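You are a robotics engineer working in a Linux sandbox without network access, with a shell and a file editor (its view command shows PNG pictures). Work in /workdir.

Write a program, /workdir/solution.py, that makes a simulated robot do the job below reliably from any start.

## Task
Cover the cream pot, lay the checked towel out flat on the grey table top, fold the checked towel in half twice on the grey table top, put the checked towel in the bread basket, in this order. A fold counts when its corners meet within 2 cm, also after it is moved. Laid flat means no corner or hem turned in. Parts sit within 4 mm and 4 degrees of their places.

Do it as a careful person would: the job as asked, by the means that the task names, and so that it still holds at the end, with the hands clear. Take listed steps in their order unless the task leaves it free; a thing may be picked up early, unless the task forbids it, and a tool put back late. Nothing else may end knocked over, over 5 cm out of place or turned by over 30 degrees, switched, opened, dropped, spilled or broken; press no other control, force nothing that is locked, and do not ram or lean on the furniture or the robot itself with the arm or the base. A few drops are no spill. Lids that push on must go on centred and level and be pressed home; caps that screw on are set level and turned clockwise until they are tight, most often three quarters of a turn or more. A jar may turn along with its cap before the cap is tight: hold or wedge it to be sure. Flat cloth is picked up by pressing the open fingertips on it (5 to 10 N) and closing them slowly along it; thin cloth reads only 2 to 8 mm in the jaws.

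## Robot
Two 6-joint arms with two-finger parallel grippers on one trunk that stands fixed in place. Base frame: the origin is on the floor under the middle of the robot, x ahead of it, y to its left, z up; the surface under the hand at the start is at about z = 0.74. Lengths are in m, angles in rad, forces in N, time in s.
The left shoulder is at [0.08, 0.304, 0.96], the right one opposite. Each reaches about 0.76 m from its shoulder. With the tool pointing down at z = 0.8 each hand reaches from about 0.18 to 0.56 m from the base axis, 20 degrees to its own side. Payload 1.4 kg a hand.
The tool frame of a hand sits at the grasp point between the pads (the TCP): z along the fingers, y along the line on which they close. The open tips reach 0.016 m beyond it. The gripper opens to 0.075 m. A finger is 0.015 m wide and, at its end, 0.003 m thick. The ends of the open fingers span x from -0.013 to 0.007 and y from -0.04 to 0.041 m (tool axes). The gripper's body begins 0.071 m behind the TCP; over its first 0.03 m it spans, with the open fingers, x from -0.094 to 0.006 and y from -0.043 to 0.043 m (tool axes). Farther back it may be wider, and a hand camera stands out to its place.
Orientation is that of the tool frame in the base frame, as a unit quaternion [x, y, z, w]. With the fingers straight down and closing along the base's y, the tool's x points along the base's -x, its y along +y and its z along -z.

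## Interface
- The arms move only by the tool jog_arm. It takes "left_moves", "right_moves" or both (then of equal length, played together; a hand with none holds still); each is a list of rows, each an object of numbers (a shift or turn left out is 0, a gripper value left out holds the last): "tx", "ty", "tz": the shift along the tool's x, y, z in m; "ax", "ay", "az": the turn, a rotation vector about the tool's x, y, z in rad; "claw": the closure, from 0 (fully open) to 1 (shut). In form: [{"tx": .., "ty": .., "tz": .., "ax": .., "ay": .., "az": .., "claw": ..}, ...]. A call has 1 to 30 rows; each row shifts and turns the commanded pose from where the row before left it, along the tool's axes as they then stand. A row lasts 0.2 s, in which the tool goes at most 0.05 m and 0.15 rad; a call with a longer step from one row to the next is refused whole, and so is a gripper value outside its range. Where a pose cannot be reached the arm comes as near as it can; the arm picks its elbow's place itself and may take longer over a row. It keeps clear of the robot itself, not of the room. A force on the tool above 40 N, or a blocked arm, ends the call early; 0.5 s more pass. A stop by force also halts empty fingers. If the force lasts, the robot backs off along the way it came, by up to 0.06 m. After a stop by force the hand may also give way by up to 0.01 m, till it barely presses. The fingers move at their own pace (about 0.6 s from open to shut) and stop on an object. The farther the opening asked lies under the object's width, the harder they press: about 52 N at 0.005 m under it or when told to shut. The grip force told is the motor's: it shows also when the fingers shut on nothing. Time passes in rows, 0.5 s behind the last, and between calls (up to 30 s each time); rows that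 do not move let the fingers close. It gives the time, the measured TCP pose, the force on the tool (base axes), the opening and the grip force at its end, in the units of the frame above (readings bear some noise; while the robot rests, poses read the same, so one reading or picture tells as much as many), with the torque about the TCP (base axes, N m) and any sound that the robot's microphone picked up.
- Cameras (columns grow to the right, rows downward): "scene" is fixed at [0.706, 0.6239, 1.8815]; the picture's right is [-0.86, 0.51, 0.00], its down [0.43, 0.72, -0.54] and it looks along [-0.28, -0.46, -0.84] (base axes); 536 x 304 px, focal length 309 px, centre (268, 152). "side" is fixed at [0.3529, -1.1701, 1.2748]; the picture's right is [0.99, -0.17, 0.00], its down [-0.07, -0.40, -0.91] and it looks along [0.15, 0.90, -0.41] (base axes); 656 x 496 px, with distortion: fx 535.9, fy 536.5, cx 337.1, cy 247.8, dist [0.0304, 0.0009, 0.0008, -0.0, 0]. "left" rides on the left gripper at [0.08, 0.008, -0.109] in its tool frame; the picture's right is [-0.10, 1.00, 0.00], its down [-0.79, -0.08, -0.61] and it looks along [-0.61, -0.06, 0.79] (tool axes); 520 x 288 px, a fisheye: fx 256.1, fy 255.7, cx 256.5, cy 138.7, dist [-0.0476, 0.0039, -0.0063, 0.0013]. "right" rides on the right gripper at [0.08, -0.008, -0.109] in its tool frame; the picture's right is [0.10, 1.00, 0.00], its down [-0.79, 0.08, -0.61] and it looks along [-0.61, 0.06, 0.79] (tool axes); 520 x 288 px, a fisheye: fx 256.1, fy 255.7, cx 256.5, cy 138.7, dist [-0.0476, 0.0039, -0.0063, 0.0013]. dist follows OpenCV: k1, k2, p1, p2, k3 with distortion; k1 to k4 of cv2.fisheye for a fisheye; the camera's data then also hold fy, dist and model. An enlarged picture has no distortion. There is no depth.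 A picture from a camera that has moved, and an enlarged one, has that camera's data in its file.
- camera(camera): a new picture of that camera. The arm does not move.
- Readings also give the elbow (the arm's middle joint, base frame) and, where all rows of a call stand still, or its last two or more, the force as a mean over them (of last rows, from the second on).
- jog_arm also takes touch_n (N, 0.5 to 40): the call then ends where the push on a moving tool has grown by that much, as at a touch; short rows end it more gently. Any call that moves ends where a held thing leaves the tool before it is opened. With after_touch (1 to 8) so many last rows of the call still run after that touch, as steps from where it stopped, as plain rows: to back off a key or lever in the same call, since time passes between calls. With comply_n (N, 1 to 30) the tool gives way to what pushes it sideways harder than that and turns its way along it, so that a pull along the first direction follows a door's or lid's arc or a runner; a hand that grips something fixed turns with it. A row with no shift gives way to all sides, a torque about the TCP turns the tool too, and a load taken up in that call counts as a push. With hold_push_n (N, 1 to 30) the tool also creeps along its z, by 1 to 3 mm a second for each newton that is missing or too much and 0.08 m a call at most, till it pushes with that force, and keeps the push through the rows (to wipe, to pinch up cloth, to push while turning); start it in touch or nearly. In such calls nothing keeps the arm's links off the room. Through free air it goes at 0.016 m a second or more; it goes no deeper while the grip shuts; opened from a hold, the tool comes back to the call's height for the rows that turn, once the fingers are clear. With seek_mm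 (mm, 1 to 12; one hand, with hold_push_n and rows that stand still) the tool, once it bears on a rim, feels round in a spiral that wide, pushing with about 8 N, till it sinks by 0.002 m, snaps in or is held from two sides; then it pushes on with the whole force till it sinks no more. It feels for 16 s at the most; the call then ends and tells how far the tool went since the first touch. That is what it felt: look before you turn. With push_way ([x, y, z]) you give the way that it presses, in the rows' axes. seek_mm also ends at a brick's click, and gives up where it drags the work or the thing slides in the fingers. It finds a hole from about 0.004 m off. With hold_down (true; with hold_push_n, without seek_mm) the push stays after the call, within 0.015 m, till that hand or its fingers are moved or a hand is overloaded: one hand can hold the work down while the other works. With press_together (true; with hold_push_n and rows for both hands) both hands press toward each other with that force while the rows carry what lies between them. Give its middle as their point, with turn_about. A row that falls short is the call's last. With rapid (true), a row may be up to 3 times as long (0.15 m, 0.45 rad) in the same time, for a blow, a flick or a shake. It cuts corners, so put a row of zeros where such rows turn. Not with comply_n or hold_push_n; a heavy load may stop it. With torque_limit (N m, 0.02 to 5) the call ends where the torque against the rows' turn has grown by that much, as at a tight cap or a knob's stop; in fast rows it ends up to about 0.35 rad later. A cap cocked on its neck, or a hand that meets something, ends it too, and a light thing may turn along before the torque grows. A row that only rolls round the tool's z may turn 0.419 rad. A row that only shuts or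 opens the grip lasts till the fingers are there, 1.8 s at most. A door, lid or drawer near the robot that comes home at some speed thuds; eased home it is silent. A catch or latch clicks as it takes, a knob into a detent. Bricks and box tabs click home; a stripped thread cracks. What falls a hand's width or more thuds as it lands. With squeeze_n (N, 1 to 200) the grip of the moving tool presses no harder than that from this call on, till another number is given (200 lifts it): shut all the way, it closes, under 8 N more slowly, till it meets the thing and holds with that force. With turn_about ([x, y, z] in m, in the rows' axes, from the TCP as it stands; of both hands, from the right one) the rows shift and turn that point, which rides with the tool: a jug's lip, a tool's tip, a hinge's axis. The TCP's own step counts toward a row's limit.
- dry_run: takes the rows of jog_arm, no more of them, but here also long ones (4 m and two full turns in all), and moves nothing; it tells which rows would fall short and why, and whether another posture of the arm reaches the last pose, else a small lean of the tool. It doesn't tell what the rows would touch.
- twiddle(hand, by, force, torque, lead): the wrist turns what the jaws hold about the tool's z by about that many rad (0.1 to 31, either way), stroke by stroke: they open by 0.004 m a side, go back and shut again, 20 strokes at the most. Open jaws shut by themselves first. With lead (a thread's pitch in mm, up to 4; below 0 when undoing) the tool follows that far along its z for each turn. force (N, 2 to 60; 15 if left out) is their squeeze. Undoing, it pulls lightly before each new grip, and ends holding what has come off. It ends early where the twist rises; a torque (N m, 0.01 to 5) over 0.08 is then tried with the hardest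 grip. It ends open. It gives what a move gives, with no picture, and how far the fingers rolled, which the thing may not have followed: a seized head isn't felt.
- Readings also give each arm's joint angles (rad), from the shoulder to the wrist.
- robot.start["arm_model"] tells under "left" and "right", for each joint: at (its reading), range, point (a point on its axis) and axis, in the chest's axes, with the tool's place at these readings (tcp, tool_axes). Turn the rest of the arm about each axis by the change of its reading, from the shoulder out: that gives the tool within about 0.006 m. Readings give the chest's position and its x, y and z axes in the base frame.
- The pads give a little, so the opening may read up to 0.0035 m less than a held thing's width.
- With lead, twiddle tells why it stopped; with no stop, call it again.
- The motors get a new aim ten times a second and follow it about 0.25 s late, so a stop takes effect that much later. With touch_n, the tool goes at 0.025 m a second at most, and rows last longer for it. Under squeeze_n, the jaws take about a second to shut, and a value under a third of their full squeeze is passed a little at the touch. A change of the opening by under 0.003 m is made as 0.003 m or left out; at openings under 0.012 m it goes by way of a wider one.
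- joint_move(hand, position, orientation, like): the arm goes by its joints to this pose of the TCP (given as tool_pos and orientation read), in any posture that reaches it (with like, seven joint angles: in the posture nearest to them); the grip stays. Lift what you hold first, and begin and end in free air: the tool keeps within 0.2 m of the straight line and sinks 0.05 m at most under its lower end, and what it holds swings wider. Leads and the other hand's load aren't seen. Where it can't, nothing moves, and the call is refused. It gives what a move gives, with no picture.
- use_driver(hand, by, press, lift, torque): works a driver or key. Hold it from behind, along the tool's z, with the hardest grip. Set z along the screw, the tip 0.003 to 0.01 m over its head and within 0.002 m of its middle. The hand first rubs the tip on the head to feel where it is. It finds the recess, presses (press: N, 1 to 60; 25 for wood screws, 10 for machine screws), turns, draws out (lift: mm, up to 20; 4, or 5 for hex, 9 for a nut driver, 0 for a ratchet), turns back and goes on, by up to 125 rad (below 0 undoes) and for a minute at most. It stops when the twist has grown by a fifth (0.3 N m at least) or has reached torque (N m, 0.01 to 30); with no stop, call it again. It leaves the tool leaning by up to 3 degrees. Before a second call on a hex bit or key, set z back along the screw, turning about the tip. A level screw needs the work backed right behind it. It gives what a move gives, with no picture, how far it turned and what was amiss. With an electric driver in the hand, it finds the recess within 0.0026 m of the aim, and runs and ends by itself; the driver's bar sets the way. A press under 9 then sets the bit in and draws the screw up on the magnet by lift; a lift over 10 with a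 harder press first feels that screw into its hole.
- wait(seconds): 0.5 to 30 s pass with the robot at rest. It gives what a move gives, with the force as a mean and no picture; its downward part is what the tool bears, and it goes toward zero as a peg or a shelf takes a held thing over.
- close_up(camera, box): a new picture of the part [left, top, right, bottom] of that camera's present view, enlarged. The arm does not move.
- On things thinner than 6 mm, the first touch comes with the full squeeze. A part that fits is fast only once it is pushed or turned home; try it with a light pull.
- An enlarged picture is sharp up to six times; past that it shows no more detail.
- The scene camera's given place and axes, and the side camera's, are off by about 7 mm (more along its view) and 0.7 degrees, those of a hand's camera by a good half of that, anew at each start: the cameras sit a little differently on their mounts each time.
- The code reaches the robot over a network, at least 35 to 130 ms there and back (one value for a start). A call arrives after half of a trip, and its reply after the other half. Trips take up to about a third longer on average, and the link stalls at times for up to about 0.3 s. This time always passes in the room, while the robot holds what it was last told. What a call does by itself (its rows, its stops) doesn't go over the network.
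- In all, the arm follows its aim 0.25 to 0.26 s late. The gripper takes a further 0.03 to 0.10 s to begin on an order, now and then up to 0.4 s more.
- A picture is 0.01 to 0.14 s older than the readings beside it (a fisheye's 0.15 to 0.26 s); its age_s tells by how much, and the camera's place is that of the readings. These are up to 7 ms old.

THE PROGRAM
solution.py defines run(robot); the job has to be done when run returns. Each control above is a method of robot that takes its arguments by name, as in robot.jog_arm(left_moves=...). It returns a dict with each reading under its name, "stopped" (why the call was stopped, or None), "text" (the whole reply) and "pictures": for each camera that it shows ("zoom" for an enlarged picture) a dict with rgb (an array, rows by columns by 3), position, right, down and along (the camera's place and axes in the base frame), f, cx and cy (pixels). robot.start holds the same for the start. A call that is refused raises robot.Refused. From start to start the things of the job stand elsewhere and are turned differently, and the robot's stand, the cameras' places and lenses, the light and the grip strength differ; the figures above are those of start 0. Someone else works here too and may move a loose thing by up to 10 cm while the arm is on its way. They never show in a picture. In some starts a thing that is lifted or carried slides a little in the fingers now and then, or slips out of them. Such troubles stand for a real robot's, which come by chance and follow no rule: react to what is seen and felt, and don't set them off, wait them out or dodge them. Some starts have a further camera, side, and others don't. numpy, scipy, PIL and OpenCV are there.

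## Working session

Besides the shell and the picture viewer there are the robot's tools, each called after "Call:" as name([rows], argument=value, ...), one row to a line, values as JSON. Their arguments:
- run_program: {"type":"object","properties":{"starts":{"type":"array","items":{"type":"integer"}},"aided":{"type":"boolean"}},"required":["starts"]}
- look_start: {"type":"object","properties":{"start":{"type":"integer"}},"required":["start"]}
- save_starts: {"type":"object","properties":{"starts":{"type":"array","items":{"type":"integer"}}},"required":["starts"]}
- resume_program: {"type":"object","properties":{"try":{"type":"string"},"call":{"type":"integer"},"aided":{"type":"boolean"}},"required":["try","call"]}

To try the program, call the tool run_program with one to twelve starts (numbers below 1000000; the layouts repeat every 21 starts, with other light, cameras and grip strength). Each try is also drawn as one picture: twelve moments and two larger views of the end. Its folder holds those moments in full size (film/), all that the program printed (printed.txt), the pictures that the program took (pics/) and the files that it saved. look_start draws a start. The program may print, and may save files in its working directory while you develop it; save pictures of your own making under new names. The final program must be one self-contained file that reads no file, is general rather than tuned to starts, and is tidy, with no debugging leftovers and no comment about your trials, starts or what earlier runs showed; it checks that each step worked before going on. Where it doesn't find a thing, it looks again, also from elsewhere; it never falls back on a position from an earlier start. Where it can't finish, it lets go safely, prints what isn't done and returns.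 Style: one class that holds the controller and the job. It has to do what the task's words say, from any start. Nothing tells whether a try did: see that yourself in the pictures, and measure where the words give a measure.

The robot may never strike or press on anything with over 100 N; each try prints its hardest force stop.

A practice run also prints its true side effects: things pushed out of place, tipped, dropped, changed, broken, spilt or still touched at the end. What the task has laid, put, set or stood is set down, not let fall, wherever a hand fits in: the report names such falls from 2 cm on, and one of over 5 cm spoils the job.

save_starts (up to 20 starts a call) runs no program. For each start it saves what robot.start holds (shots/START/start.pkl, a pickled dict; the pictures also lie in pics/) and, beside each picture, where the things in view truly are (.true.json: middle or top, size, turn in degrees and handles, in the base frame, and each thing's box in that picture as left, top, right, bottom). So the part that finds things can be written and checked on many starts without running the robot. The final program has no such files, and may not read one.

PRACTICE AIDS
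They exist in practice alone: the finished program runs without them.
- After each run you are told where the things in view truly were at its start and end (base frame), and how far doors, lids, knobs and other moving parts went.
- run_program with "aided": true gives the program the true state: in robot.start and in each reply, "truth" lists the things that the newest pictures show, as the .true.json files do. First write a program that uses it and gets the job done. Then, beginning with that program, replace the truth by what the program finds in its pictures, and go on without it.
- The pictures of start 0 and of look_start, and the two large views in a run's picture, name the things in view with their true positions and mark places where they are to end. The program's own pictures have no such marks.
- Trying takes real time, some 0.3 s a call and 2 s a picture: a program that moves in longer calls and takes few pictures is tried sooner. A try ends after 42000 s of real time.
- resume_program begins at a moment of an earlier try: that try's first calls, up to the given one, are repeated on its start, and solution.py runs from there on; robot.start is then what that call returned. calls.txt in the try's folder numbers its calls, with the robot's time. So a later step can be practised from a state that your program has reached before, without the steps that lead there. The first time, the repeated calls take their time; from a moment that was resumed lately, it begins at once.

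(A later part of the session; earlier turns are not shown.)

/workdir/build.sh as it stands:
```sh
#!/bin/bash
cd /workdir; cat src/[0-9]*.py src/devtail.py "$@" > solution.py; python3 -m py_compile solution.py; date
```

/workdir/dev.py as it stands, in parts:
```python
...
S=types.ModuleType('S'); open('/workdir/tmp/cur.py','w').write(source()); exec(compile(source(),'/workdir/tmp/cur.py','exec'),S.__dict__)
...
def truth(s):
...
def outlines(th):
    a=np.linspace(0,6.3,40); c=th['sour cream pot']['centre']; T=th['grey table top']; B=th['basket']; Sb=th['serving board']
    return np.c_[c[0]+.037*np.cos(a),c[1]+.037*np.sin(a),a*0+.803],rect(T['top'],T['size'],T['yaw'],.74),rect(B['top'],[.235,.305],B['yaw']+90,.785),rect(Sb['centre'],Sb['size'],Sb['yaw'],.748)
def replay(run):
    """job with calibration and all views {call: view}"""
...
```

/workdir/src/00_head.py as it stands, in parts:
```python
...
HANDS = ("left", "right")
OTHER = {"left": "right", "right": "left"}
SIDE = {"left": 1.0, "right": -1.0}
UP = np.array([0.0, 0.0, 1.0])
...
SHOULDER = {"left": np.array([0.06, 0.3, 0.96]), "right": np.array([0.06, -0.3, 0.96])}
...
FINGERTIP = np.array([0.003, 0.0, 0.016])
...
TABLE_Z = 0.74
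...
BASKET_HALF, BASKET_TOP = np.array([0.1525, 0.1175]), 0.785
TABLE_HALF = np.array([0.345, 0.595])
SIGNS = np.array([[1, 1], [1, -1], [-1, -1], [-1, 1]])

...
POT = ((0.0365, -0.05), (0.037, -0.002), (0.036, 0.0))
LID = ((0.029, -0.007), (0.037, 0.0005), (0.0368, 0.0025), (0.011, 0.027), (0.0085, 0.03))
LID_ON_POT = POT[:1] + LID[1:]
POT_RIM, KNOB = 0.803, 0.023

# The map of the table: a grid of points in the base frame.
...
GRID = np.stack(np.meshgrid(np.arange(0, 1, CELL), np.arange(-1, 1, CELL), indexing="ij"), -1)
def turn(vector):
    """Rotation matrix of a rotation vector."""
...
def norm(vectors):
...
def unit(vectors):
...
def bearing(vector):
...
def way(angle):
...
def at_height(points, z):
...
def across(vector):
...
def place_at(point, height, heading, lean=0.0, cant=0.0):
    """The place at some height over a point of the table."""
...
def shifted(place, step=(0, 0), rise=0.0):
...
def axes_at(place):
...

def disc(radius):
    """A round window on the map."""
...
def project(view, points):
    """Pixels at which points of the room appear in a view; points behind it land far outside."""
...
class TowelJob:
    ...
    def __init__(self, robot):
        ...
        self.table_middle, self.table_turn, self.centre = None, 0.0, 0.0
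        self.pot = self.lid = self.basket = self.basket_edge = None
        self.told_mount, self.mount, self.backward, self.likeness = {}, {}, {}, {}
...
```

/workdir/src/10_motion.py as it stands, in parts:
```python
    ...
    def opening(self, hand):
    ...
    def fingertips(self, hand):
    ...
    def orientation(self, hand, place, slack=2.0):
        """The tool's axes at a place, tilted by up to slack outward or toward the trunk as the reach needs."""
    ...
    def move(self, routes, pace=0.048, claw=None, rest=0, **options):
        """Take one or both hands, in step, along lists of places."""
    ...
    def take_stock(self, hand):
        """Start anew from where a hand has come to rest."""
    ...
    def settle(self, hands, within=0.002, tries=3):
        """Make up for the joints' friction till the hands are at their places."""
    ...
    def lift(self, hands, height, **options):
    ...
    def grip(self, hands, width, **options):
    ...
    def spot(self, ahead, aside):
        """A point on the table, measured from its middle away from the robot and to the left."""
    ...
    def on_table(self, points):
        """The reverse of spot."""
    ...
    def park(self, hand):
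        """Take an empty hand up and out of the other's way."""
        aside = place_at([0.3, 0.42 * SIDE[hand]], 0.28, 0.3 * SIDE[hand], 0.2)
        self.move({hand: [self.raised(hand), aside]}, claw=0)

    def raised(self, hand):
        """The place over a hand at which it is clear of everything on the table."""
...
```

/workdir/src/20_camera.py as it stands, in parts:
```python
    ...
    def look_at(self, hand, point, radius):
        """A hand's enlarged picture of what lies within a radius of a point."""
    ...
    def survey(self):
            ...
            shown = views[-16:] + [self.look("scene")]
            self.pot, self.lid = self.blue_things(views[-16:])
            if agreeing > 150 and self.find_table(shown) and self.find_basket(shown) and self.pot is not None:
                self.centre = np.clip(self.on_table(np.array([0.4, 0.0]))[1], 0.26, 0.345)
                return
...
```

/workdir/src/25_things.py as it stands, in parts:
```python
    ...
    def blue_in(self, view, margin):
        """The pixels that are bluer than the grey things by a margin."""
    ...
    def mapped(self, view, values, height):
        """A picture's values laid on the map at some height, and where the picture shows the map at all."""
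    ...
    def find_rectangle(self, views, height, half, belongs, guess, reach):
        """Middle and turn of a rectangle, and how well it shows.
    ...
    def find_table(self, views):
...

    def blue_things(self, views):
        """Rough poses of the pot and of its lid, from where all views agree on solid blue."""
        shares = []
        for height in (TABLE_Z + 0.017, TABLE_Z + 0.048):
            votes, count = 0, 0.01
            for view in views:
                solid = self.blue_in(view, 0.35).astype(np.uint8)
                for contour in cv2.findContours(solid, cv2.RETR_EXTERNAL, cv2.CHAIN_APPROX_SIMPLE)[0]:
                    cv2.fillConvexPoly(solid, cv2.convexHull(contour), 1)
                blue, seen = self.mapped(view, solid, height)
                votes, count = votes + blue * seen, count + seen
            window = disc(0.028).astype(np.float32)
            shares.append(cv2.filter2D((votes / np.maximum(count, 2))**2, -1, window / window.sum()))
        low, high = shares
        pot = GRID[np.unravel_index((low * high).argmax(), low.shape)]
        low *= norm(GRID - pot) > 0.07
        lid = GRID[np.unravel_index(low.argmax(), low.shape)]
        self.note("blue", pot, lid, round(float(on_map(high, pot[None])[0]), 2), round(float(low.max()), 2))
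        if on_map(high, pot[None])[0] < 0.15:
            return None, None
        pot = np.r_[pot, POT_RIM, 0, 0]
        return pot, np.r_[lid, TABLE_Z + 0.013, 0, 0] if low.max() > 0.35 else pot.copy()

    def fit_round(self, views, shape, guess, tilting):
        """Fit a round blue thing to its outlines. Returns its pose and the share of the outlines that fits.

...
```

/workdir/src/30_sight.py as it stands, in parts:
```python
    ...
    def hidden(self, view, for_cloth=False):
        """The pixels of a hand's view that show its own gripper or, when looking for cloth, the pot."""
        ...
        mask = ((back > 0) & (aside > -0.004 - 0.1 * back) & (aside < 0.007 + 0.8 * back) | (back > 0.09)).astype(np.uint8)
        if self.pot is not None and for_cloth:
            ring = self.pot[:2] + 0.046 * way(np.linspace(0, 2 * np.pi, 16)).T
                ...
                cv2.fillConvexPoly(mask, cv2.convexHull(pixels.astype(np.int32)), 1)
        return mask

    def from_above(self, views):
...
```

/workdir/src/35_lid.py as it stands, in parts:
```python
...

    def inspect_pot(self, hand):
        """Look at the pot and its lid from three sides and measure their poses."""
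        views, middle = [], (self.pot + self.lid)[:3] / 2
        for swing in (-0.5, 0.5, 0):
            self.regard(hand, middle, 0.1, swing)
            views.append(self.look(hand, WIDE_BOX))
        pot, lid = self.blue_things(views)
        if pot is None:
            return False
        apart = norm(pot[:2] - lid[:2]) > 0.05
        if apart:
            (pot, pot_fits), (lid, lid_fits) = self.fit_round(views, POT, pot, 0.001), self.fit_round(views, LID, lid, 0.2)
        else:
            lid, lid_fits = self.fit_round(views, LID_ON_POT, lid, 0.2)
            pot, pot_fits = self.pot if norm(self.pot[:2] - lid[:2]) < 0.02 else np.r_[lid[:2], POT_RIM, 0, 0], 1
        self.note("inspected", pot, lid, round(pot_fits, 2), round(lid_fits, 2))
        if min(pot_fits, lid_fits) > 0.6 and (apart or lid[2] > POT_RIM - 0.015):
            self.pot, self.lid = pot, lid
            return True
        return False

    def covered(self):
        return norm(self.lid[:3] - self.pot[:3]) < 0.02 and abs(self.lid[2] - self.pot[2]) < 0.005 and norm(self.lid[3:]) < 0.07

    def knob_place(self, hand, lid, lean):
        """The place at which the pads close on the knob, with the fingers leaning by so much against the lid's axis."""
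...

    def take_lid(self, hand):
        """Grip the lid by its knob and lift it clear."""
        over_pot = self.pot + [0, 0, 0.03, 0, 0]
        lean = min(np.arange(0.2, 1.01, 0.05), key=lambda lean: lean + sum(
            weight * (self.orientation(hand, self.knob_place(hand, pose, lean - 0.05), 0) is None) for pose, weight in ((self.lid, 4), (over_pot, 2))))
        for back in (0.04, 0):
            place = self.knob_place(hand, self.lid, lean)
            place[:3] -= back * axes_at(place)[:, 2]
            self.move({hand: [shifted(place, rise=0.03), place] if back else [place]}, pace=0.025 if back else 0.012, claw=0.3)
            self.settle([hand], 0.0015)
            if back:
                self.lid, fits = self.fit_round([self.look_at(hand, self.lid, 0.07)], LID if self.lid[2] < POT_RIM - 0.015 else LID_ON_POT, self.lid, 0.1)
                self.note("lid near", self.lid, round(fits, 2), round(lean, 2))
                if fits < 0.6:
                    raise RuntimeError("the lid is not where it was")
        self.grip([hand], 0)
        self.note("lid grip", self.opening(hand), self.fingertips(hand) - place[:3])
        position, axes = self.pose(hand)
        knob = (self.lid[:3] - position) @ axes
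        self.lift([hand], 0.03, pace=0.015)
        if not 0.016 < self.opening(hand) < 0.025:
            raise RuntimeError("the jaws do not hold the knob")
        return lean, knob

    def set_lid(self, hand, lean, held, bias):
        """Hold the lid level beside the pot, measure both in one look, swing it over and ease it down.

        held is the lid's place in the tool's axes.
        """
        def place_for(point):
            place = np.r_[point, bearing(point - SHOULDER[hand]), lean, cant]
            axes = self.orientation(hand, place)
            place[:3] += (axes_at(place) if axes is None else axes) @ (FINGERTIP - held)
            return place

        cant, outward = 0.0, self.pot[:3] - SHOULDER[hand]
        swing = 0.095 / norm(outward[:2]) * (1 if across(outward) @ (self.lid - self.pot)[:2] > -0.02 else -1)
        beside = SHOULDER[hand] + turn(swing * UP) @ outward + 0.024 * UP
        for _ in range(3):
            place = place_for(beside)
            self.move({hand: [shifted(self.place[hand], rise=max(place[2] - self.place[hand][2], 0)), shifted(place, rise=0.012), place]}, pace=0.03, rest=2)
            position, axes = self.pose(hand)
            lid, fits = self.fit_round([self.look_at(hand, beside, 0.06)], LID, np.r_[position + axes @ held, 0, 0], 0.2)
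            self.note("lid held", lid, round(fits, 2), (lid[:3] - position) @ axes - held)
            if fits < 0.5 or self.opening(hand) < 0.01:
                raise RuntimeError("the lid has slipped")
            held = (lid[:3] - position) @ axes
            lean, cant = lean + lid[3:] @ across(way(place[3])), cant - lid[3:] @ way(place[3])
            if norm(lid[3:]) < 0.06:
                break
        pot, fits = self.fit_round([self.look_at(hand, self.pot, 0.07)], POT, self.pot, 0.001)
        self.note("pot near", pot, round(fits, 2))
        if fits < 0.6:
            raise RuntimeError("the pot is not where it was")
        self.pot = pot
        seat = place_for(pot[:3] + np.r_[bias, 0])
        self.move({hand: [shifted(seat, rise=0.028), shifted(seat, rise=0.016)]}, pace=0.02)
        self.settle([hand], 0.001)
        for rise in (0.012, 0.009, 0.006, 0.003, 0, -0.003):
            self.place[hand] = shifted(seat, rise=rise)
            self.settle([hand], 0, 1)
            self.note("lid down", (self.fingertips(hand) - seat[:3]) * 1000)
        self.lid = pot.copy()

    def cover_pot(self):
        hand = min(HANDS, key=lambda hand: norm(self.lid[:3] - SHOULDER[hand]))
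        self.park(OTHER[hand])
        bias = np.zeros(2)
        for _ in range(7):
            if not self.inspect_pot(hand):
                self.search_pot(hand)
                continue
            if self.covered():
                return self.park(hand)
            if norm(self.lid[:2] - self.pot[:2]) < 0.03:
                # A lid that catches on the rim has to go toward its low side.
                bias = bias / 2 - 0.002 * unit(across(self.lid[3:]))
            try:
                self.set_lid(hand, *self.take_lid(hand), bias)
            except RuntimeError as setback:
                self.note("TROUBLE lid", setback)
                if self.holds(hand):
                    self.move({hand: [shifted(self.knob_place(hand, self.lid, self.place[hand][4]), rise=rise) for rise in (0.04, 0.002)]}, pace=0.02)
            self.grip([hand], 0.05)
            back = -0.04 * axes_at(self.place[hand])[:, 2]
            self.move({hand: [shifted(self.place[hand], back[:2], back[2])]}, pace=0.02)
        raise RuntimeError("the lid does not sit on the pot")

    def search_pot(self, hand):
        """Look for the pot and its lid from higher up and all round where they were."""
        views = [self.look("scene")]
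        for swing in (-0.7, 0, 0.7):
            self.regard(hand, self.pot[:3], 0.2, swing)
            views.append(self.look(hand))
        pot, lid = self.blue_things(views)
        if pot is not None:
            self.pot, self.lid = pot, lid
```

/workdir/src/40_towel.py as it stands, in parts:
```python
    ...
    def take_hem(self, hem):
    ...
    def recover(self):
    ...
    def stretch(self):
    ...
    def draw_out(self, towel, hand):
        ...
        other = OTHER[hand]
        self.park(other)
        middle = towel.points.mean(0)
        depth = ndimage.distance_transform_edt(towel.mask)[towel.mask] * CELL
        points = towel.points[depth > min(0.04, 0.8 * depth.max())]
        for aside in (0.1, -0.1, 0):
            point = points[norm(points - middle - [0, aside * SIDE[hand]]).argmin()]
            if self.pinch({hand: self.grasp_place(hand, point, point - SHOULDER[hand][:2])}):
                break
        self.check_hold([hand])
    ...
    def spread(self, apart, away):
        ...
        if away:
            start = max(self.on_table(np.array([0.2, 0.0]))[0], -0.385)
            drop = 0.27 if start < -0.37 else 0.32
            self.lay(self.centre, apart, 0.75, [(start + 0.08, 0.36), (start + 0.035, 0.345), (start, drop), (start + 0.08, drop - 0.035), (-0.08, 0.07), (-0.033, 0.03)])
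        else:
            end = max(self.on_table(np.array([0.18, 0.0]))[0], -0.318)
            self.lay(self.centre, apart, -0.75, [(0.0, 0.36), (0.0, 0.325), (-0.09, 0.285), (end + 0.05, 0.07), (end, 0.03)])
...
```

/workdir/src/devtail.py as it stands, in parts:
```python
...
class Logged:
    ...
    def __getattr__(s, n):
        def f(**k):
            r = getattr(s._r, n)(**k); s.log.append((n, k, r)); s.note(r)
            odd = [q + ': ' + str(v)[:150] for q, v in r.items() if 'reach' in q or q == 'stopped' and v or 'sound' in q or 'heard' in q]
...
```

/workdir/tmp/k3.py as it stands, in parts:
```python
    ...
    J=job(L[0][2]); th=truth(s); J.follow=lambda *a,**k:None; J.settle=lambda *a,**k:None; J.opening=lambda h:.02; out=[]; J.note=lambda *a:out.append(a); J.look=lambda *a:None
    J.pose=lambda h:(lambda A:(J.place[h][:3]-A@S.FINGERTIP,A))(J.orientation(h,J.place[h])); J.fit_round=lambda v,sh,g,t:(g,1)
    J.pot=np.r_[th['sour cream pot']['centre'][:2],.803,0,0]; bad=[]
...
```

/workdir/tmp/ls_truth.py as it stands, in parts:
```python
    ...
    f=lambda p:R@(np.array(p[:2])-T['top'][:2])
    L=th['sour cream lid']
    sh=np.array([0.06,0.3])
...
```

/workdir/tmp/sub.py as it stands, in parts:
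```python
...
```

```bash
cd /workdir; cat > tmp/ed.py <<'EOF'
import sys; sys.path.insert(0,'tmp')
from sub import *
sub('00_head.py','LID_ON_POT = POT[:1] + LID[1:]\n','LID_ON_POT = POT[:1] + LID[1:]\nLID_IN_HAND = ((0.011, 0.03), (0.0305, -0.007), *LID[1:3])\n')
sub('00_head.py','TABLE_HALF = np.array([0.345, 0.595])\n','TABLE_HALF, BOARD_HALF = np.array([0.345, 0.595]), np.array([0.047, 0.095])\n')
sub('00_head.py','self.pot = self.lid = self.basket = self.basket_edge = None','self.pot = self.lid = self.basket = self.basket_edge = self.board_edge = None')
sub('00_head.py','def disc(radius):','''def round_body(shape, pose):
    """Points on the rings of a round thing."""
    ring = way(np.linspace(0, 2 * np.pi, 48, endpoint=False)).T
    return pose[:3] + np.array([at_height(radius * ring, z) for radius, z in shape]) @ turn([*pose[3:], 0]).T


def silhouette(view, points):
    """The pixels of a view that a convex thing with these points covers."""
    pixels = project(view, points).reshape(-1, 2).clip(-3000, 3000).astype(np.int32)
    return cv2.fillConvexPoly(np.zeros(view["rgb"].shape[:2], np.uint8), cv2.convexHull(pixels), 1) > 0


def disc(radius):''')
method('20_camera.py','regard','''
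    def regard(self, hand, point, distance, swing=0.0):
        """Point the fingers at something from a distance, so that the camera sees it clear of them."""
        for lean in np.arange(0, 1, 0.05):
            place = np.r_[point[:3], bearing(point[:2] - SHOULDER[hand][:2]) + swing, lean, 0]
            place[:3] -= distance * axes_at(place)[:, 2]
            if self.orientation(hand, place, 0.1) is not None:
                break
        self.move({hand: [self.raised(hand), place]}, claw=0, rest=2)
''')
method('25_things.py','find_basket','''
    def find_wooden(self, views, height, half, guess, reach):
        """A wooden rectangle's pose, its corners on the table, and whether it shows."""
        pose, shown = self.find_rectangle(views, height, half, lambda blue, _: np.clip(-2 * blue - 0.3, 0, 1), np.r_[guess, self.table_turn], reach)
        return pose, self.on_table(pose[:2] + (SIGNS * half) @ np.array([way(pose[2]), across(way(pose[2]))])), shown > 0.15

    def find_basket(self, views):
        pose, corners, shows = self.find_wooden(views, BASKET_TOP, BASKET_HALF, self.spot(-0.05, 0), [0.25, 0.5, 0.8])
        self.note("basket", pose, shows)
        if shows:
            self.basket, self.basket_edge = pose, corners[:, 1].max()
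        return shows

    def find_board(self, views):
        pose, corners, shows = self.find_wooden(views, TABLE_Z + 0.006, BOARD_HALF, self.pot[:2], [0.06, 0.1, 0.45])
        self.board_edge = corners[:, 0].min() if shows else self.on_table(self.pot)[0] - 0.05
        self.note("board", pose, self.board_edge, shows)
''')
method('25_things.py','blue_things','''
    def blue_things(self, views):
        """Rough poses of the pot and of its lid, from where all views agree on solid blue or on cream within blue."""
        votes, counts = np.zeros((2, 3) + GRID.shape[:2], np.float32)
        for view in views:
            blue = self.blue_in(view, 0.35)
            solid = blue.astype(np.uint8)
            for contour in cv2.findContours(solid, cv2.RETR_EXTERNAL, cv2.CHAIN_APPROX_SIMPLE)[0]:
                cv2.fillConvexPoly(solid, cv2.convexHull(contour), 1)
            for level, (values, height) in enumerate(((solid, TABLE_Z + 0.017), (solid, POT_RIM - 0.012), (solid & ~blue, POT_RIM - 0.008))):
                values, seen = self.mapped(view, values, height)
                votes[level] += values * seen
                counts[level] += seen
        low, high, cream = (cv2.filter2D(share**2, -1, disc(radius) / disc(radius).sum())
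                            for share, radius in zip(votes / np.maximum(counts, 2), (0.028, 0.028, 0.016)))
        is_open = (cream * low).max() > 0.15
        pot = np.unravel_index((low * high + 3 * is_open * low * cream).argmax(), low.shape)
        lid = np.unravel_index((low * (1 - high) * (norm(GRID - GRID[pot]) > 0.07)).argmax(), low.shape)
        self.note("blue", GRID[pot], GRID[lid], np.array([low[pot], high[pot], (cream * low).max(), low[lid], high[lid]]))
        if high[pot] < 0.15:
            return None, None
        if not is_open:
            return np.r_[GRID[pot], POT_RIM, 0, 0], np.r_[GRID[pot], POT_RIM, 0, 0]
        return np.r_[GRID[pot], POT_RIM, 0, 0], np.r_[GRID[lid], TABLE_Z + 0.013, 0, 0] if low[lid] > 0.3 else None
''')
method('25_things.py','fit_round','''
    def fit_round(self, views, shape, guess, tilting, rising=0.01, cover=None):
        """Fit a round blue thing to its outlines. Returns its pose and the share of the outlines that fits.

        The first ring shows badly, so an outline counts only where another ring is outermost.
        tilting and rising tell how unsure the guess is; cover holds the points of a thing in front.
        """
        ways = way(np.linspace(0, 2 * np.pi, 48, endpoint=False))
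        spread = np.r_[0.02, 0.02, rising, tilting, tilting, [0.002 * (len(views) > 1)] * 3 * len(views)]
        scales = [view["f"] / norm(view["position"] - guess[:3]) for view in views]
        covers = [self.hidden(view) > 0 if cover is None else ndimage.binary_dilation(silhouette(view, cover), iterations=6) for view in views]
        masks = [ndimage.binary_opening(self.blue_in(view, 0.27) & ~covered, iterations=2) for view, covered in zip(views, covers)]

        def bodies(errors):
            return round_body(shape, guess + (errors * spread)[:5]) + (errors * spread)[5:].reshape(-1, 1, 1, 3)

        def misses(errors):
            return np.concatenate([((project(view, body) @ ways).max((0, 1)) - bound)[usable] / scale
                                   for view, body, scale, (bound, usable) in zip(views, bodies(errors), scales, bounds)])

        def cost(errors, margin):
            miss = misses(errors)
            return np.r_[np.sign(miss) * np.sqrt(np.log1p((6 * miss / margin)**2)), errors]

        errors = np.zeros(len(spread))
        for margin in (0.015, 0.012, 0.008, 0.005, 0.003):
            bounds = []
            for view, mask, covered, body, scale in zip(views, masks, covers, bodies(errors), scales):
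                blot = np.argwhere(mask & (ndimage.distance_transform_edt(~silhouette(view, body)) < margin * scale))[:, ::-1]
                if len(blot) < 100:
                    return guess, 0.0
                pixels = project(view, body).reshape(-1, 2)
                outermost = (pixels @ ways).argmax(0)
                in_sight = ndimage.map_coordinates(ndimage.binary_erosion(~covered, iterations=3), pixels[outermost].T[::-1], order=0)
                bounds.append(((blot @ ways).max(0) + 0.5, in_sight & (outermost >= body.shape[1])))
            errors = least_squares(cost, errors, args=(margin,), max_nfev=15).x
        return guess + (errors * spread)[:5], (abs(misses(errors)) < 0.0012).sum() / max(len(misses(errors)), 14 * len(views))
''')
sub('20_camera.py','''self.find_basket(shown) and self.pot is not None:
''','''self.find_basket(shown) and self.lid is not None:
                self.find_board(shown)
''')
s=open('src/30_sight.py').read(); a=s.index('        if self.pot is not None and for_cloth'); b=s.index('        return mask\n',a)
open('src/30_sight.py','w').write(s[:a]+'''        if for_cloth and (self.pot[:3] - view["position"]) @ view["axes"][:, 2] > 0.06:
            mask |= silhouette(view, round_body(((0.046, -0.06), (0.046, 0.01), (0.02, 0.04)), self.pot))
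'''+s[b:])
method('35_lid.py','inspect_pot','''
    def inspect_pot(self, hand):
        """Look at the pot and its lid from three sides and measure their poses. Tells whether both were found."""
        views, middle = [], (self.pot + self.lid)[:3] / 2
        for swing in (-0.6, 0.6, 0):
            self.regard(hand, middle, 0.13, swing)
            views.append(self.look_at(hand, middle, 0.07 + norm(self.pot[:2] - self.lid[:2]) * 0.6))
        pot, lid = self.blue_things(views)
        if lid is None:
            return False
        if lid[2] < POT_RIM:
            (pot, pot_fits), (lid, lid_fits) = self.fit_round(views, POT, pot, 0.001), self.fit_round(views, LID, lid, 0.2)
        else:
            pot = self.pot if norm(self.pot[:2] - pot[:2]) < 0.04 else pot
            (lid, lid_fits), pot_fits = self.fit_round(views, LID_ON_POT, pot, 0.2), 1
        self.note("inspected", pot, lid, round(pot_fits, 2), round(lid_fits, 2))
        if min(pot_fits, lid_fits) > 0.6 and abs(pot[2] - POT_RIM) < 0.012 and norm(lid[3:]) < 0.5:
            self.pot, self.lid = pot, lid
            return True
        return False
''')
method('35_lid.py','covered','''
    def covered(self):
        return norm(self.lid[:2] - self.pot[:2]) < 0.013 and abs(self.lid[2] - self.pot[2]) < 0.007 and norm(self.lid[3:]) < 0.07
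''')
method('35_lid.py','take_lid','''
    def take_lid(self, hand):
        """Grip the lid by its knob and lift it. Returns the fingers' lean against it and its place in the tool's axes."""
        for _ in range(3):
            demands = ((self.lid, 4), (self.pot + [0, 0, 0.02, 0, 0], 2))
            lean = min(np.arange(0.2, 1.01, 0.025), key=lambda lean: lean + sum(
                weight * (self.orientation(hand, self.knob_place(hand, pose, lean - 0.025), 0) is None) for pose, weight in demands))
            place = self.knob_place(hand, self.lid, lean, 0.04)
            self.move({hand: [shifted(place, rise=0.03), place]}, pace=0.03, claw=0.3)
            self.settle([hand])
            lid, fits = self.fit_round([self.look_at(hand, self.lid, 0.08)], LID if self.lid[2] < POT_RIM - 0.015 else LID_ON_POT, self.lid, 0.02)
            self.note("lid near", lid, round(fits, 2), round(lean, 2))
            moved, self.lid = norm(lid[:3] - self.lid[:3]), lid
            if fits < 0.7 or moved > 0.03:
                raise RuntimeError("the lid is not where it was")
            if moved < 0.008:
                break
        self.move({hand: [self.knob_place(hand, self.lid, lean)]}, pace=0.012)
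        self.settle([hand], 0.0015)
        self.grip([hand], 0)
        self.note("lid grip", self.opening(hand), self.fingertips(hand) - self.place[hand][:3])
        position, axes = self.pose(hand)
        self.lift([hand], 0.03, pace=0.015)
        if not 0.016 < self.opening(hand) < 0.025:
            raise RuntimeError("the jaws do not hold the knob")
        return lean, (self.lid[:3] - position) @ axes * [1, 0, 1]
''')
method('35_lid.py','knob_place','''
    def knob_place(self, hand, lid, lean, back=0.0):
        """The place at which the pads close on the knob, with the fingers leaning by so much against the lid's axis."""
        heading = bearing(lid[:2] - SHOULDER[hand][:2])
        place = np.r_[lid[:3] + turn([*lid[3:], 0]) @ (KNOB * UP), heading, lean - lid[3:] @ across(way(heading)), lid[3:] @ way(heading)]
        place[:3] += axes_at(place) @ [0.004, 0, 0.01 - back]
        return place
''')
method('35_lid.py','set_lid','''
    def set_lid(self, hand, lean, held, bias):
        """Measure the lid in the jaws, hold it over the pot, measure the pot under it and ease it down."""
        def place_for(point):
            place = np.r_[point, bearing(point - SHOULDER[hand]), lean, 0]
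            axes = self.orientation(hand, place)
            place[:3] += (axes_at(place) if axes is None else axes) @ (FINGERTIP - held)
            return place

        def held_pose():
            position, axes = self.pose(hand)
            return np.r_[position + axes @ held, 0, 0]

        beside = self.pot[:3] + 0.09 * across(unit(self.pot - np.r_[SHOULDER[hand], 0, 0])) @ np.eye(2, 3) * np.sign(
            across(self.pot[:2] - SHOULDER[hand][:2]) @ (self.lid - self.pot)[:2] + 1e-6)
        place = place_for(beside + 0.025 * UP)
        self.move({hand: [shifted(self.place[hand], rise=max(place[2] - self.place[hand][2], 0)), place]}, pace=0.03, rest=2)
        lid, fits = self.fit_round([self.look_at(hand, held_pose(), 0.06)], LID_IN_HAND, held_pose(), 0.02)
        self.note("lid held", lid, round(fits, 2), (lid - held_pose())[:3] @ self.pose(hand)[1])
        if fits < 0.5 or self.opening(hand) < 0.01:
            raise RuntimeError("the lid has slipped")
        held = held + (lid - held_pose())[:3] @ self.pose(hand)[1]
        for _ in range(3):
            seat = place_for(self.pot[:3] + np.r_[bias, 0])
            self.move({hand: [shifted(seat, rise=0.035), shifted(seat, rise=0.024)]}, pace=0.02)
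            self.settle([hand], 0.001, 2)
            pot, fits = self.fit_round([self.look_at(hand, self.pot, 0.065)], POT, self.pot, 0.001, 0.001, round_body(LID, held_pose()))
            self.note("pot near", pot, round(fits, 2), (pot - self.pot)[:3] * 1000)
            if fits < 0.5:
                raise RuntimeError("the pot is not where it was")
            moved, self.pot = norm(pot - self.pot), pot
            if moved < 0.005:
                break
        seat = place_for(self.pot[:3] + np.r_[bias, 0])
        for rise in (0.02, 0.016, 0.012, 0.009, 0.006, 0.003, 0, -0.003):
            self.place[hand] = shifted(seat, rise=rise)
            self.settle([hand], 0, 1)
            self.note("lid down", (self.fingertips(hand) - seat[:3]) * 1000)
            if rise < 0.005 and self.fingertips(hand)[2] > self.place[hand][2] + 0.0045:
                break
        self.lid = self.pot.copy()
''')
method('35_lid.py','cover_pot','''
    def cover_pot(self):
        bias, home = np.zeros(2), None
        for _ in range(8):
            hand = min(HANDS, key=lambda hand: norm(self.lid[:3] - SHOULDER[hand]))
            self.park(OTHER[hand])
            if not self.inspect_pot(hand):
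                self.search_pot(hand)
                continue
            if self.covered():
                return self.park(hand)
            if self.lid[2] > POT_RIM - 0.015:
                # A lid that catches on the rim has to go toward its low side.
                bias = bias / 2 - 0.002 * unit(across(self.lid[3:]))
            else:
                home = self.lid
            try:
                self.set_lid(hand, *self.take_lid(hand), bias)
            except RuntimeError as setback:
                self.note("TROUBLE lid", setback)
                if self.holds(hand):
                    self.lid = self.lid if home is None else home
                    self.move({hand: [shifted(self.knob_place(hand, self.lid, self.place[hand][4]), rise=rise) for rise in (0.08, 0.002)]}, pace=0.02)
            self.take_stock(hand)
            self.grip([hand], 0.05)
            back = -0.04 * axes_at(self.place[hand])[:, 2]
            self.move({hand: [shifted(self.place[hand], back[:2], back[2] + 0.005)]}, pace=0.02)
        raise RuntimeError("the lid does not sit on the pot")
''')
sub('35_lid.py','''        if pot is not None:
            self.pot, self.lid = pot, lid''','''        if lid is not None:
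            self.pot, self.lid = pot, lid''')
sub('35_lid.py','''        beside = self.pot[:3] + 0.09 * across(unit(self.pot - np.r_[SHOULDER[hand], 0, 0])) @ np.eye(2, 3) * np.sign(
            across(self.pot[:2] - SHOULDER[hand][:2]) @ (self.lid - self.pot)[:2] + 1e-6)
        place = place_for(beside + 0.025 * UP)
''','''        aside = across(unit(self.pot[:2] - SHOULDER[hand][:2]))
        place = place_for(self.pot[:3] + np.r_[np.copysign(0.095, aside @ (self.lid - self.pot)[:2]) * aside, 0.03])
''')
sub('10_motion.py','''        aside = place_at([0.3, 0.42 * SIDE[hand]], 0.28, 0.3 * SIDE[hand], 0.2)
        self.move({hand: [self.raised(hand), aside]}, claw=0)''','''        aside = place_at([0.3, 0.42 * SIDE[hand]], 0.28, 0.3 * SIDE[hand], 0.2)
        if norm(self.place[hand] - aside) > 0.001:
            self.move({hand: [self.raised(hand), aside]}, claw=0)''')
EOF
python3 tmp/ed.py; cat > tmp/v6.py <<'EOF'
import sys,time; sys.path.insert(0,'.')
from dev import *
for run,sets in (('014_start15',[(28,30,32)]),('014_start16',[(28,30,32),(62,64,66)]),('014_start4',[(28,30,32),(60,62,64)]),('014_start8',[(28,30,32),(60,62,64)]),('014_start2',[(28,30,32)])):
    J,V,L=replay(run); J.note=lambda *a:print(run,*a)
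    vs=[v for v in V.values() if v['camera'] in S.HANDS][:16]; J.pot,J.lid=J.blue_things(vs); J.find_table(vs+[V[25]]); J.find_board(vs+[V[25]]); print('   true edge',J.on_table(np.array(truth(int(run[9:]))['serving board']['centre']))[0]-.047)
    for q in sets: J.blue_things([V[i] for i in q])
for s,i in ((16,43),(4,42),(8,43),(2,42)):
    J,V,L=replay(f'014_start{s}'); t=[t for t in L[i][2]['truth'] if t['name']=='sour cream lid'][0]; c=np.r_[np.array(t['centre'])-[0,0,.011],0,0]; p,f=J.fit_round([V[i]],S.LID_IN_HAND,c,.02); print(s,t['tilt'],p-c,f)
EOF
OMP_NUM_THREADS=1 python3 tmp/v6.py 2>&1 | cut -c1-200
```

```text
014_start15 blue [0.544 0.18 ] [0.5  0.34] [0.7946 0.72   0.5521 0.9481 0.1311]
014_start15 table [ 0.496  -0.136   0.0269] 0.15
014_start15 board [ 0.532   0.228  -0.0021] -0.003955885077565414 True
   true edge 0.0018267308521706174
014_start15 blue [0.53  0.194] [0.5  0.33] [0.6489 0.5217 0.3801 0.6946 0.2179]
014_start16 blue [0.626 0.274] [0.644 0.434] [0.7752 0.6004 0.3387 0.8205 0.0553]
014_start16 table [ 0.575 -0.022  0.005] 0.27
014_start16 board [ 0.629   0.329  -0.0029] 0.008020526474684717 True
   true edge 0.01477401973982212
014_start16 blue [0.636 0.294] [0.702 0.27 ] [0.8816 0.7818 0.743  0.5429 0.0082]
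014_start16 blue [0.63  0.282] [0.718 0.286] [1.     1.     0.0491 0.732  0.1402]
014_start4 blue [ 0.594 -0.076] [0.648 0.032] [0.9239 0.6935 0.5682 0.944  0.1075]
014_start4 table [ 0.526  -0.371  -0.0034] 0.24
014_start4 board [ 0.581  -0.022   0.0098] 0.005580686822498815 True
   true edge 0.010819836979493729
014_start4 blue [ 0.59  -0.072] [0.648 0.034] [0.996  0.9462 0.9847 0.9672 0.1981]
014_start4 blue [ 0.588 -0.072] [ 0.67  -0.128] [1.     1.     0.0245 0.7169 0.1278]
014_start8 blue [ 0.592 -0.082] [0.636 0.04 ] [0.9028 0.4318 0.3478 0.9836 0.0847]
014_start8 table [ 0.523  -0.379  -0.0134] 0.22
014_start8 board [ 0.58   -0.024  -0.0108] 0.0049720454972835585 True
   true edge 0.010167650635570423
014_start8 blue [ 0.58  -0.068] [0.644 0.04 ] [0.875  0.8097 0.7244 0.9605 0.171 ]
014_start8 blue [ 0.584 -0.074] [ 0.654 -0.132] [1.     1.     0.054  0.7702 0.1185]
014_start2 blue [0.69 0.13] [0.726 0.284] [0.9077 0.4683 0.347  0.9477 0.0838]
014_start2 table [ 0.621  -0.171  -0.0034] 0.28
014_start2 board [ 0.676   0.177  -0.0007] 0.006580106622209463 True
   true edge 0.01581980873292768
014_start2 blue [0.674 0.134] [0.734 0.29 ] [0.9797 0.9576 0.959  0.9791 0.1127]
16 3 [-0.0091  0.0051  0.0014  0.0224  0.0242] 1.0
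4 1 [ 0.0006  0.0004  0.001  -0.0193 -0.0075] 1.0
8 2 [ 0.0038 -0.0014 -0.0024 -0.0135  0.0229] 1.0
2 11 [-0.0028  0.0035 -0.0014  0.0071  0.0284] 0.9444444444444444
```

```bash
cd /workdir; cat > tmp/ed.py <<'EOF'
import sys; sys.path.insert(0,'tmp')
from sub import *
sub('40_towel.py','''        self.park(other)
        middle = towel.points.mean(0)
        depth = ndimage.distance_transform_edt(towel.mask)[towel.mask] * CELL
        points = towel.points[depth > min(0.04, 0.8 * depth.max())]
        for aside in (0.1, -0.1, 0):
            point = points[norm(points - middle - [0, aside * SIDE[hand]]).argmin()]
''','''        self.park(other)
        for aside in (0.1, -0.1, 0):
            self.regard(hand, at_height(towel.points.mean(0), TABLE_Z), 0.2)
            towel = self.towel_in([self.look(hand, WIDE_BOX)])
            depth = ndimage.distance_transform_edt(towel.mask)[towel.mask] * CELL
            points = towel.points[depth > min(0.045, 0.8 * depth.max())]
            point = points[norm(points - towel.points.mean(0) - [0, aside * SIDE[hand]]).argmin()]
''')
sub('40_towel.py','''            start = max(self.on_table(np.array([0.2, 0.0]))[0], -0.385)''','''            start = max(self.on_table(np.array([0.2, 0.0]))[0], -0.385)
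            end = self.board_edge - 0.036''')
sub('40_towel.py','(-0.08, 0.07), (-0.033, 0.03)]','(end - 0.047, 0.07), (end, 0.03)]')
sub('40_towel.py','[0], -0.318)','[0], self.board_edge - 0.321)')
EOF
python3 tmp/ed.py
python3 - <<'EOF'
s=open('/workdir/src/devtail.py').read()
s=s.replace("            r = getattr(s._r, n)(**k); s.log","""            try: r = getattr(s._r, n)(**k)
            except s.Refused as e:
                s.say('REFUSED', n, list(k), str(e)[:200])
                if 'push_way' not in k: raise RuntimeError('refused')
                k.pop('push_way')
                try: r = getattr(s._r, n)(**k)
                except s.Refused: k.pop('hold_push_n'); r = getattr(s._r, n)(**k)
            s.log""")
open('/workdir/src/devtail.py','w').write(s)
EOF
cat > tmp/e5.py <<'EOF'
ORDER=[0,1,2,4,5,6,7,9,12,14,15,16]
def flatten(J,R,limit):
    towel=J.overlook()
    for round_ in range(8):
        if R.t>limit: break
        try:
            hems=J.long_hems(towel) if towel.area>0.55 else []
            R.say('ROUND',round_,round(towel.area,2),[(round(h.score,2),h.far) for h in hems])
            if hems and hems[0].score>0.3: J.take_hem(hems[0]); J.spread(J.stretch(),hems[0].far)
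            else: J.spread(J.open_up(towel),True)
            towel=J.overlook(); J.note('laid')
            if J.is_flat(towel) or R.th['checked towel']['lies_open']>=0.96: R.say('FLAT'); break
        except RuntimeError as e:
            J.note('TROUBLE',e)
            try: J.recover()
            except RuntimeError as e: R.say('RECOVER',e); J.grip(HANDS,0.07); [J.park(h) for h in HANDS]
            towel=J.overlook()
    return towel
def experiment(R):
    s=layout(R); k=ORDER.index(s) if s in ORDER else s
    press=(7,10)[k%2]; slant=(0,.6)[k//2%2]; depths=((.015,),(.045,),(.08,),(.015,.08))[k%4 if k<4 else (k+k//4)%4]; kind=((-1,-1),(1,1),(1,0),(0,-1))[k//3]
    R.say('layout',s,press,slant,depths,kind)
    J=setup(R); J.survey()
    try: J.cover_pot(); R.say('COVERED')
    except RuntimeError as e: R.say('NOT COVERED',e); J.lid=J.pot.copy(); J.grip(HANDS,0.07); [J.park(h) for h in HANDS]
    towel=flatten(J,R,R.t+330)
    if towel.area<0.85: return
    centre=J.fold_lengthwise(towel,press,slant); towel=J.overlook(aside=centre); J.note('shot'); gaps(R,1,((0,3),(1,2)))
    closed=J.fold_across(towel,depths,press,slant); towel=J.overlook(aside=J.on_table(closed)[1]+0.1); J.note('shot'); gaps(R,2,((0,3),(1,2),(0,1),(2,3)))
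    J.put_in_basket(towel,closed,kind,slant); dev_zoom(J,'scene',at_height(J.basket,0.75),0.22); gaps(R,3,((0,3),(1,2),(0,1),(2,3)))
EOF
./build.sh tmp/base.py tmp/e5.py; sed -i 's/J.centre=np.clip(-T\[.top.\]\[1\],0.26,0.345)$/J.centre=np.clip(-T["top"][1],0.26,0.345); J.board_edge=.003; J.pot=np.r_[J.pot[:2],.803,0,0]; J.lid=J.pot.copy()/' tmp/k2.py; OMP_NUM_THREADS=1 python3 tmp/k2.py 0 4 14; sed -i 's/J.fit_round=lambda v,sh,g,t:(g,1)/J.fit_round=lambda v,sh,g,*t:(g,1)/; s/J.regard(.left.,(J.pot+J.lid)\[:3\]\/2,.1,sw)/J.regard("left",(J.pot+J.lid)[:3]\/2,.13,sw*1.2)/' tmp/k3.py;  OMP_NUM_THREADS=1 python3 tmp/k3.py | sed 's/np.float64//g' | tr '\n' ' '
```

```text
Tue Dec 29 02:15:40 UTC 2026Traceback (most recent call last):
  File "/workdir/tmp/k2.py", line 4, in <module>
    L=log('009_start6'); N=types.SimpleNamespace
  File "/workdir/dev.py", line 8, in log
    L=pickle.load(open(f'/workdir/runs/{run}/log.pkl','rb'))
                  ~~~~^^^^^^^^^^^^^^^^^^^^^^^^^^^^^^^^^^^^^
FileNotFoundError: [Errno 2] No such file or directory: '/workdir/runs/009_start6/log.pkl'
Traceback (most recent call last):
  File "/workdir/tmp/k3.py", line 3, in <module>
    L=log('009_start6')
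  File "/workdir/dev.py", line 8, in log
    L=pickle.load(open(f'/workdir/runs/{run}/log.pkl','rb'))
                  ~~~~^^^^^^^^^^^^^^^^^^^^^^^^^^^^^^^^^^^^^
FileNotFoundError: [Errno 2] No such file or directory: '/workdir/runs/009_start6/log.pkl'
```

```bash
cd /workdir; sed -i "s/009_start6/014_start2/" tmp/k2.py tmp/k3.py; OMP_NUM_THREADS=1 python3 tmp/k2.py 0 4 14;  OMP_NUM_THREADS=1 python3 tmp/k3.py | sed 's/np.float64//g' | tr '\n' ' '
```

```text
0
    [0.485, -0.025]
4
    [0.535, -0.375]
14
    [0.585, -0.025]
0 [(0.25), (0.5), (0.2), (0.2)] 1 [(0.67), (0.67), (0.67), (0.67)] 2 [(0.9), (0.8), (0.8), (0.9)] 3 [(0.2), (0.2), (0.2), (0.2)] 4 [(0.77), (1.0), (0.77), (0.87)] 5 [(0.67), (0.67), (0.67), (0.67)] 6 [(0.55), (0.82), (0.55), (0.55)] 7 [(0.67), (0.95), (0.67), (0.75)] 8 [(0.77), (0.95), (0.77), (0.82)] 9 [(0.7), (0.97), (0.55), (0.72)] 10 [(0.55), (0.6), (0.55), (0.55)] 11 [(0.67), (0.7), (0.67), (0.67)] 12 [(0.35), (0.62), (0.32), (0.32)] 13 [(0.42), (0.52), (0.42), (0.42)] 14 [(0.72), (1.0), (0.5), (0.7)] 15 [(0.2), (0.2), (0.2), (0.2)] 16 [(0.55), (0.82), (0.5), (0.5)] 17 [(0.75), (0.67), (0.67), (0.82)] 18 [(0.3), (0.57), (0.2), (0.32)] 19 [(0.5), (0.77), (0.42), (0.52)] 20 [(0.55), (0.8), (0.55), (0.55)] 0.17500000000000016 0.1250000000000004 
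```

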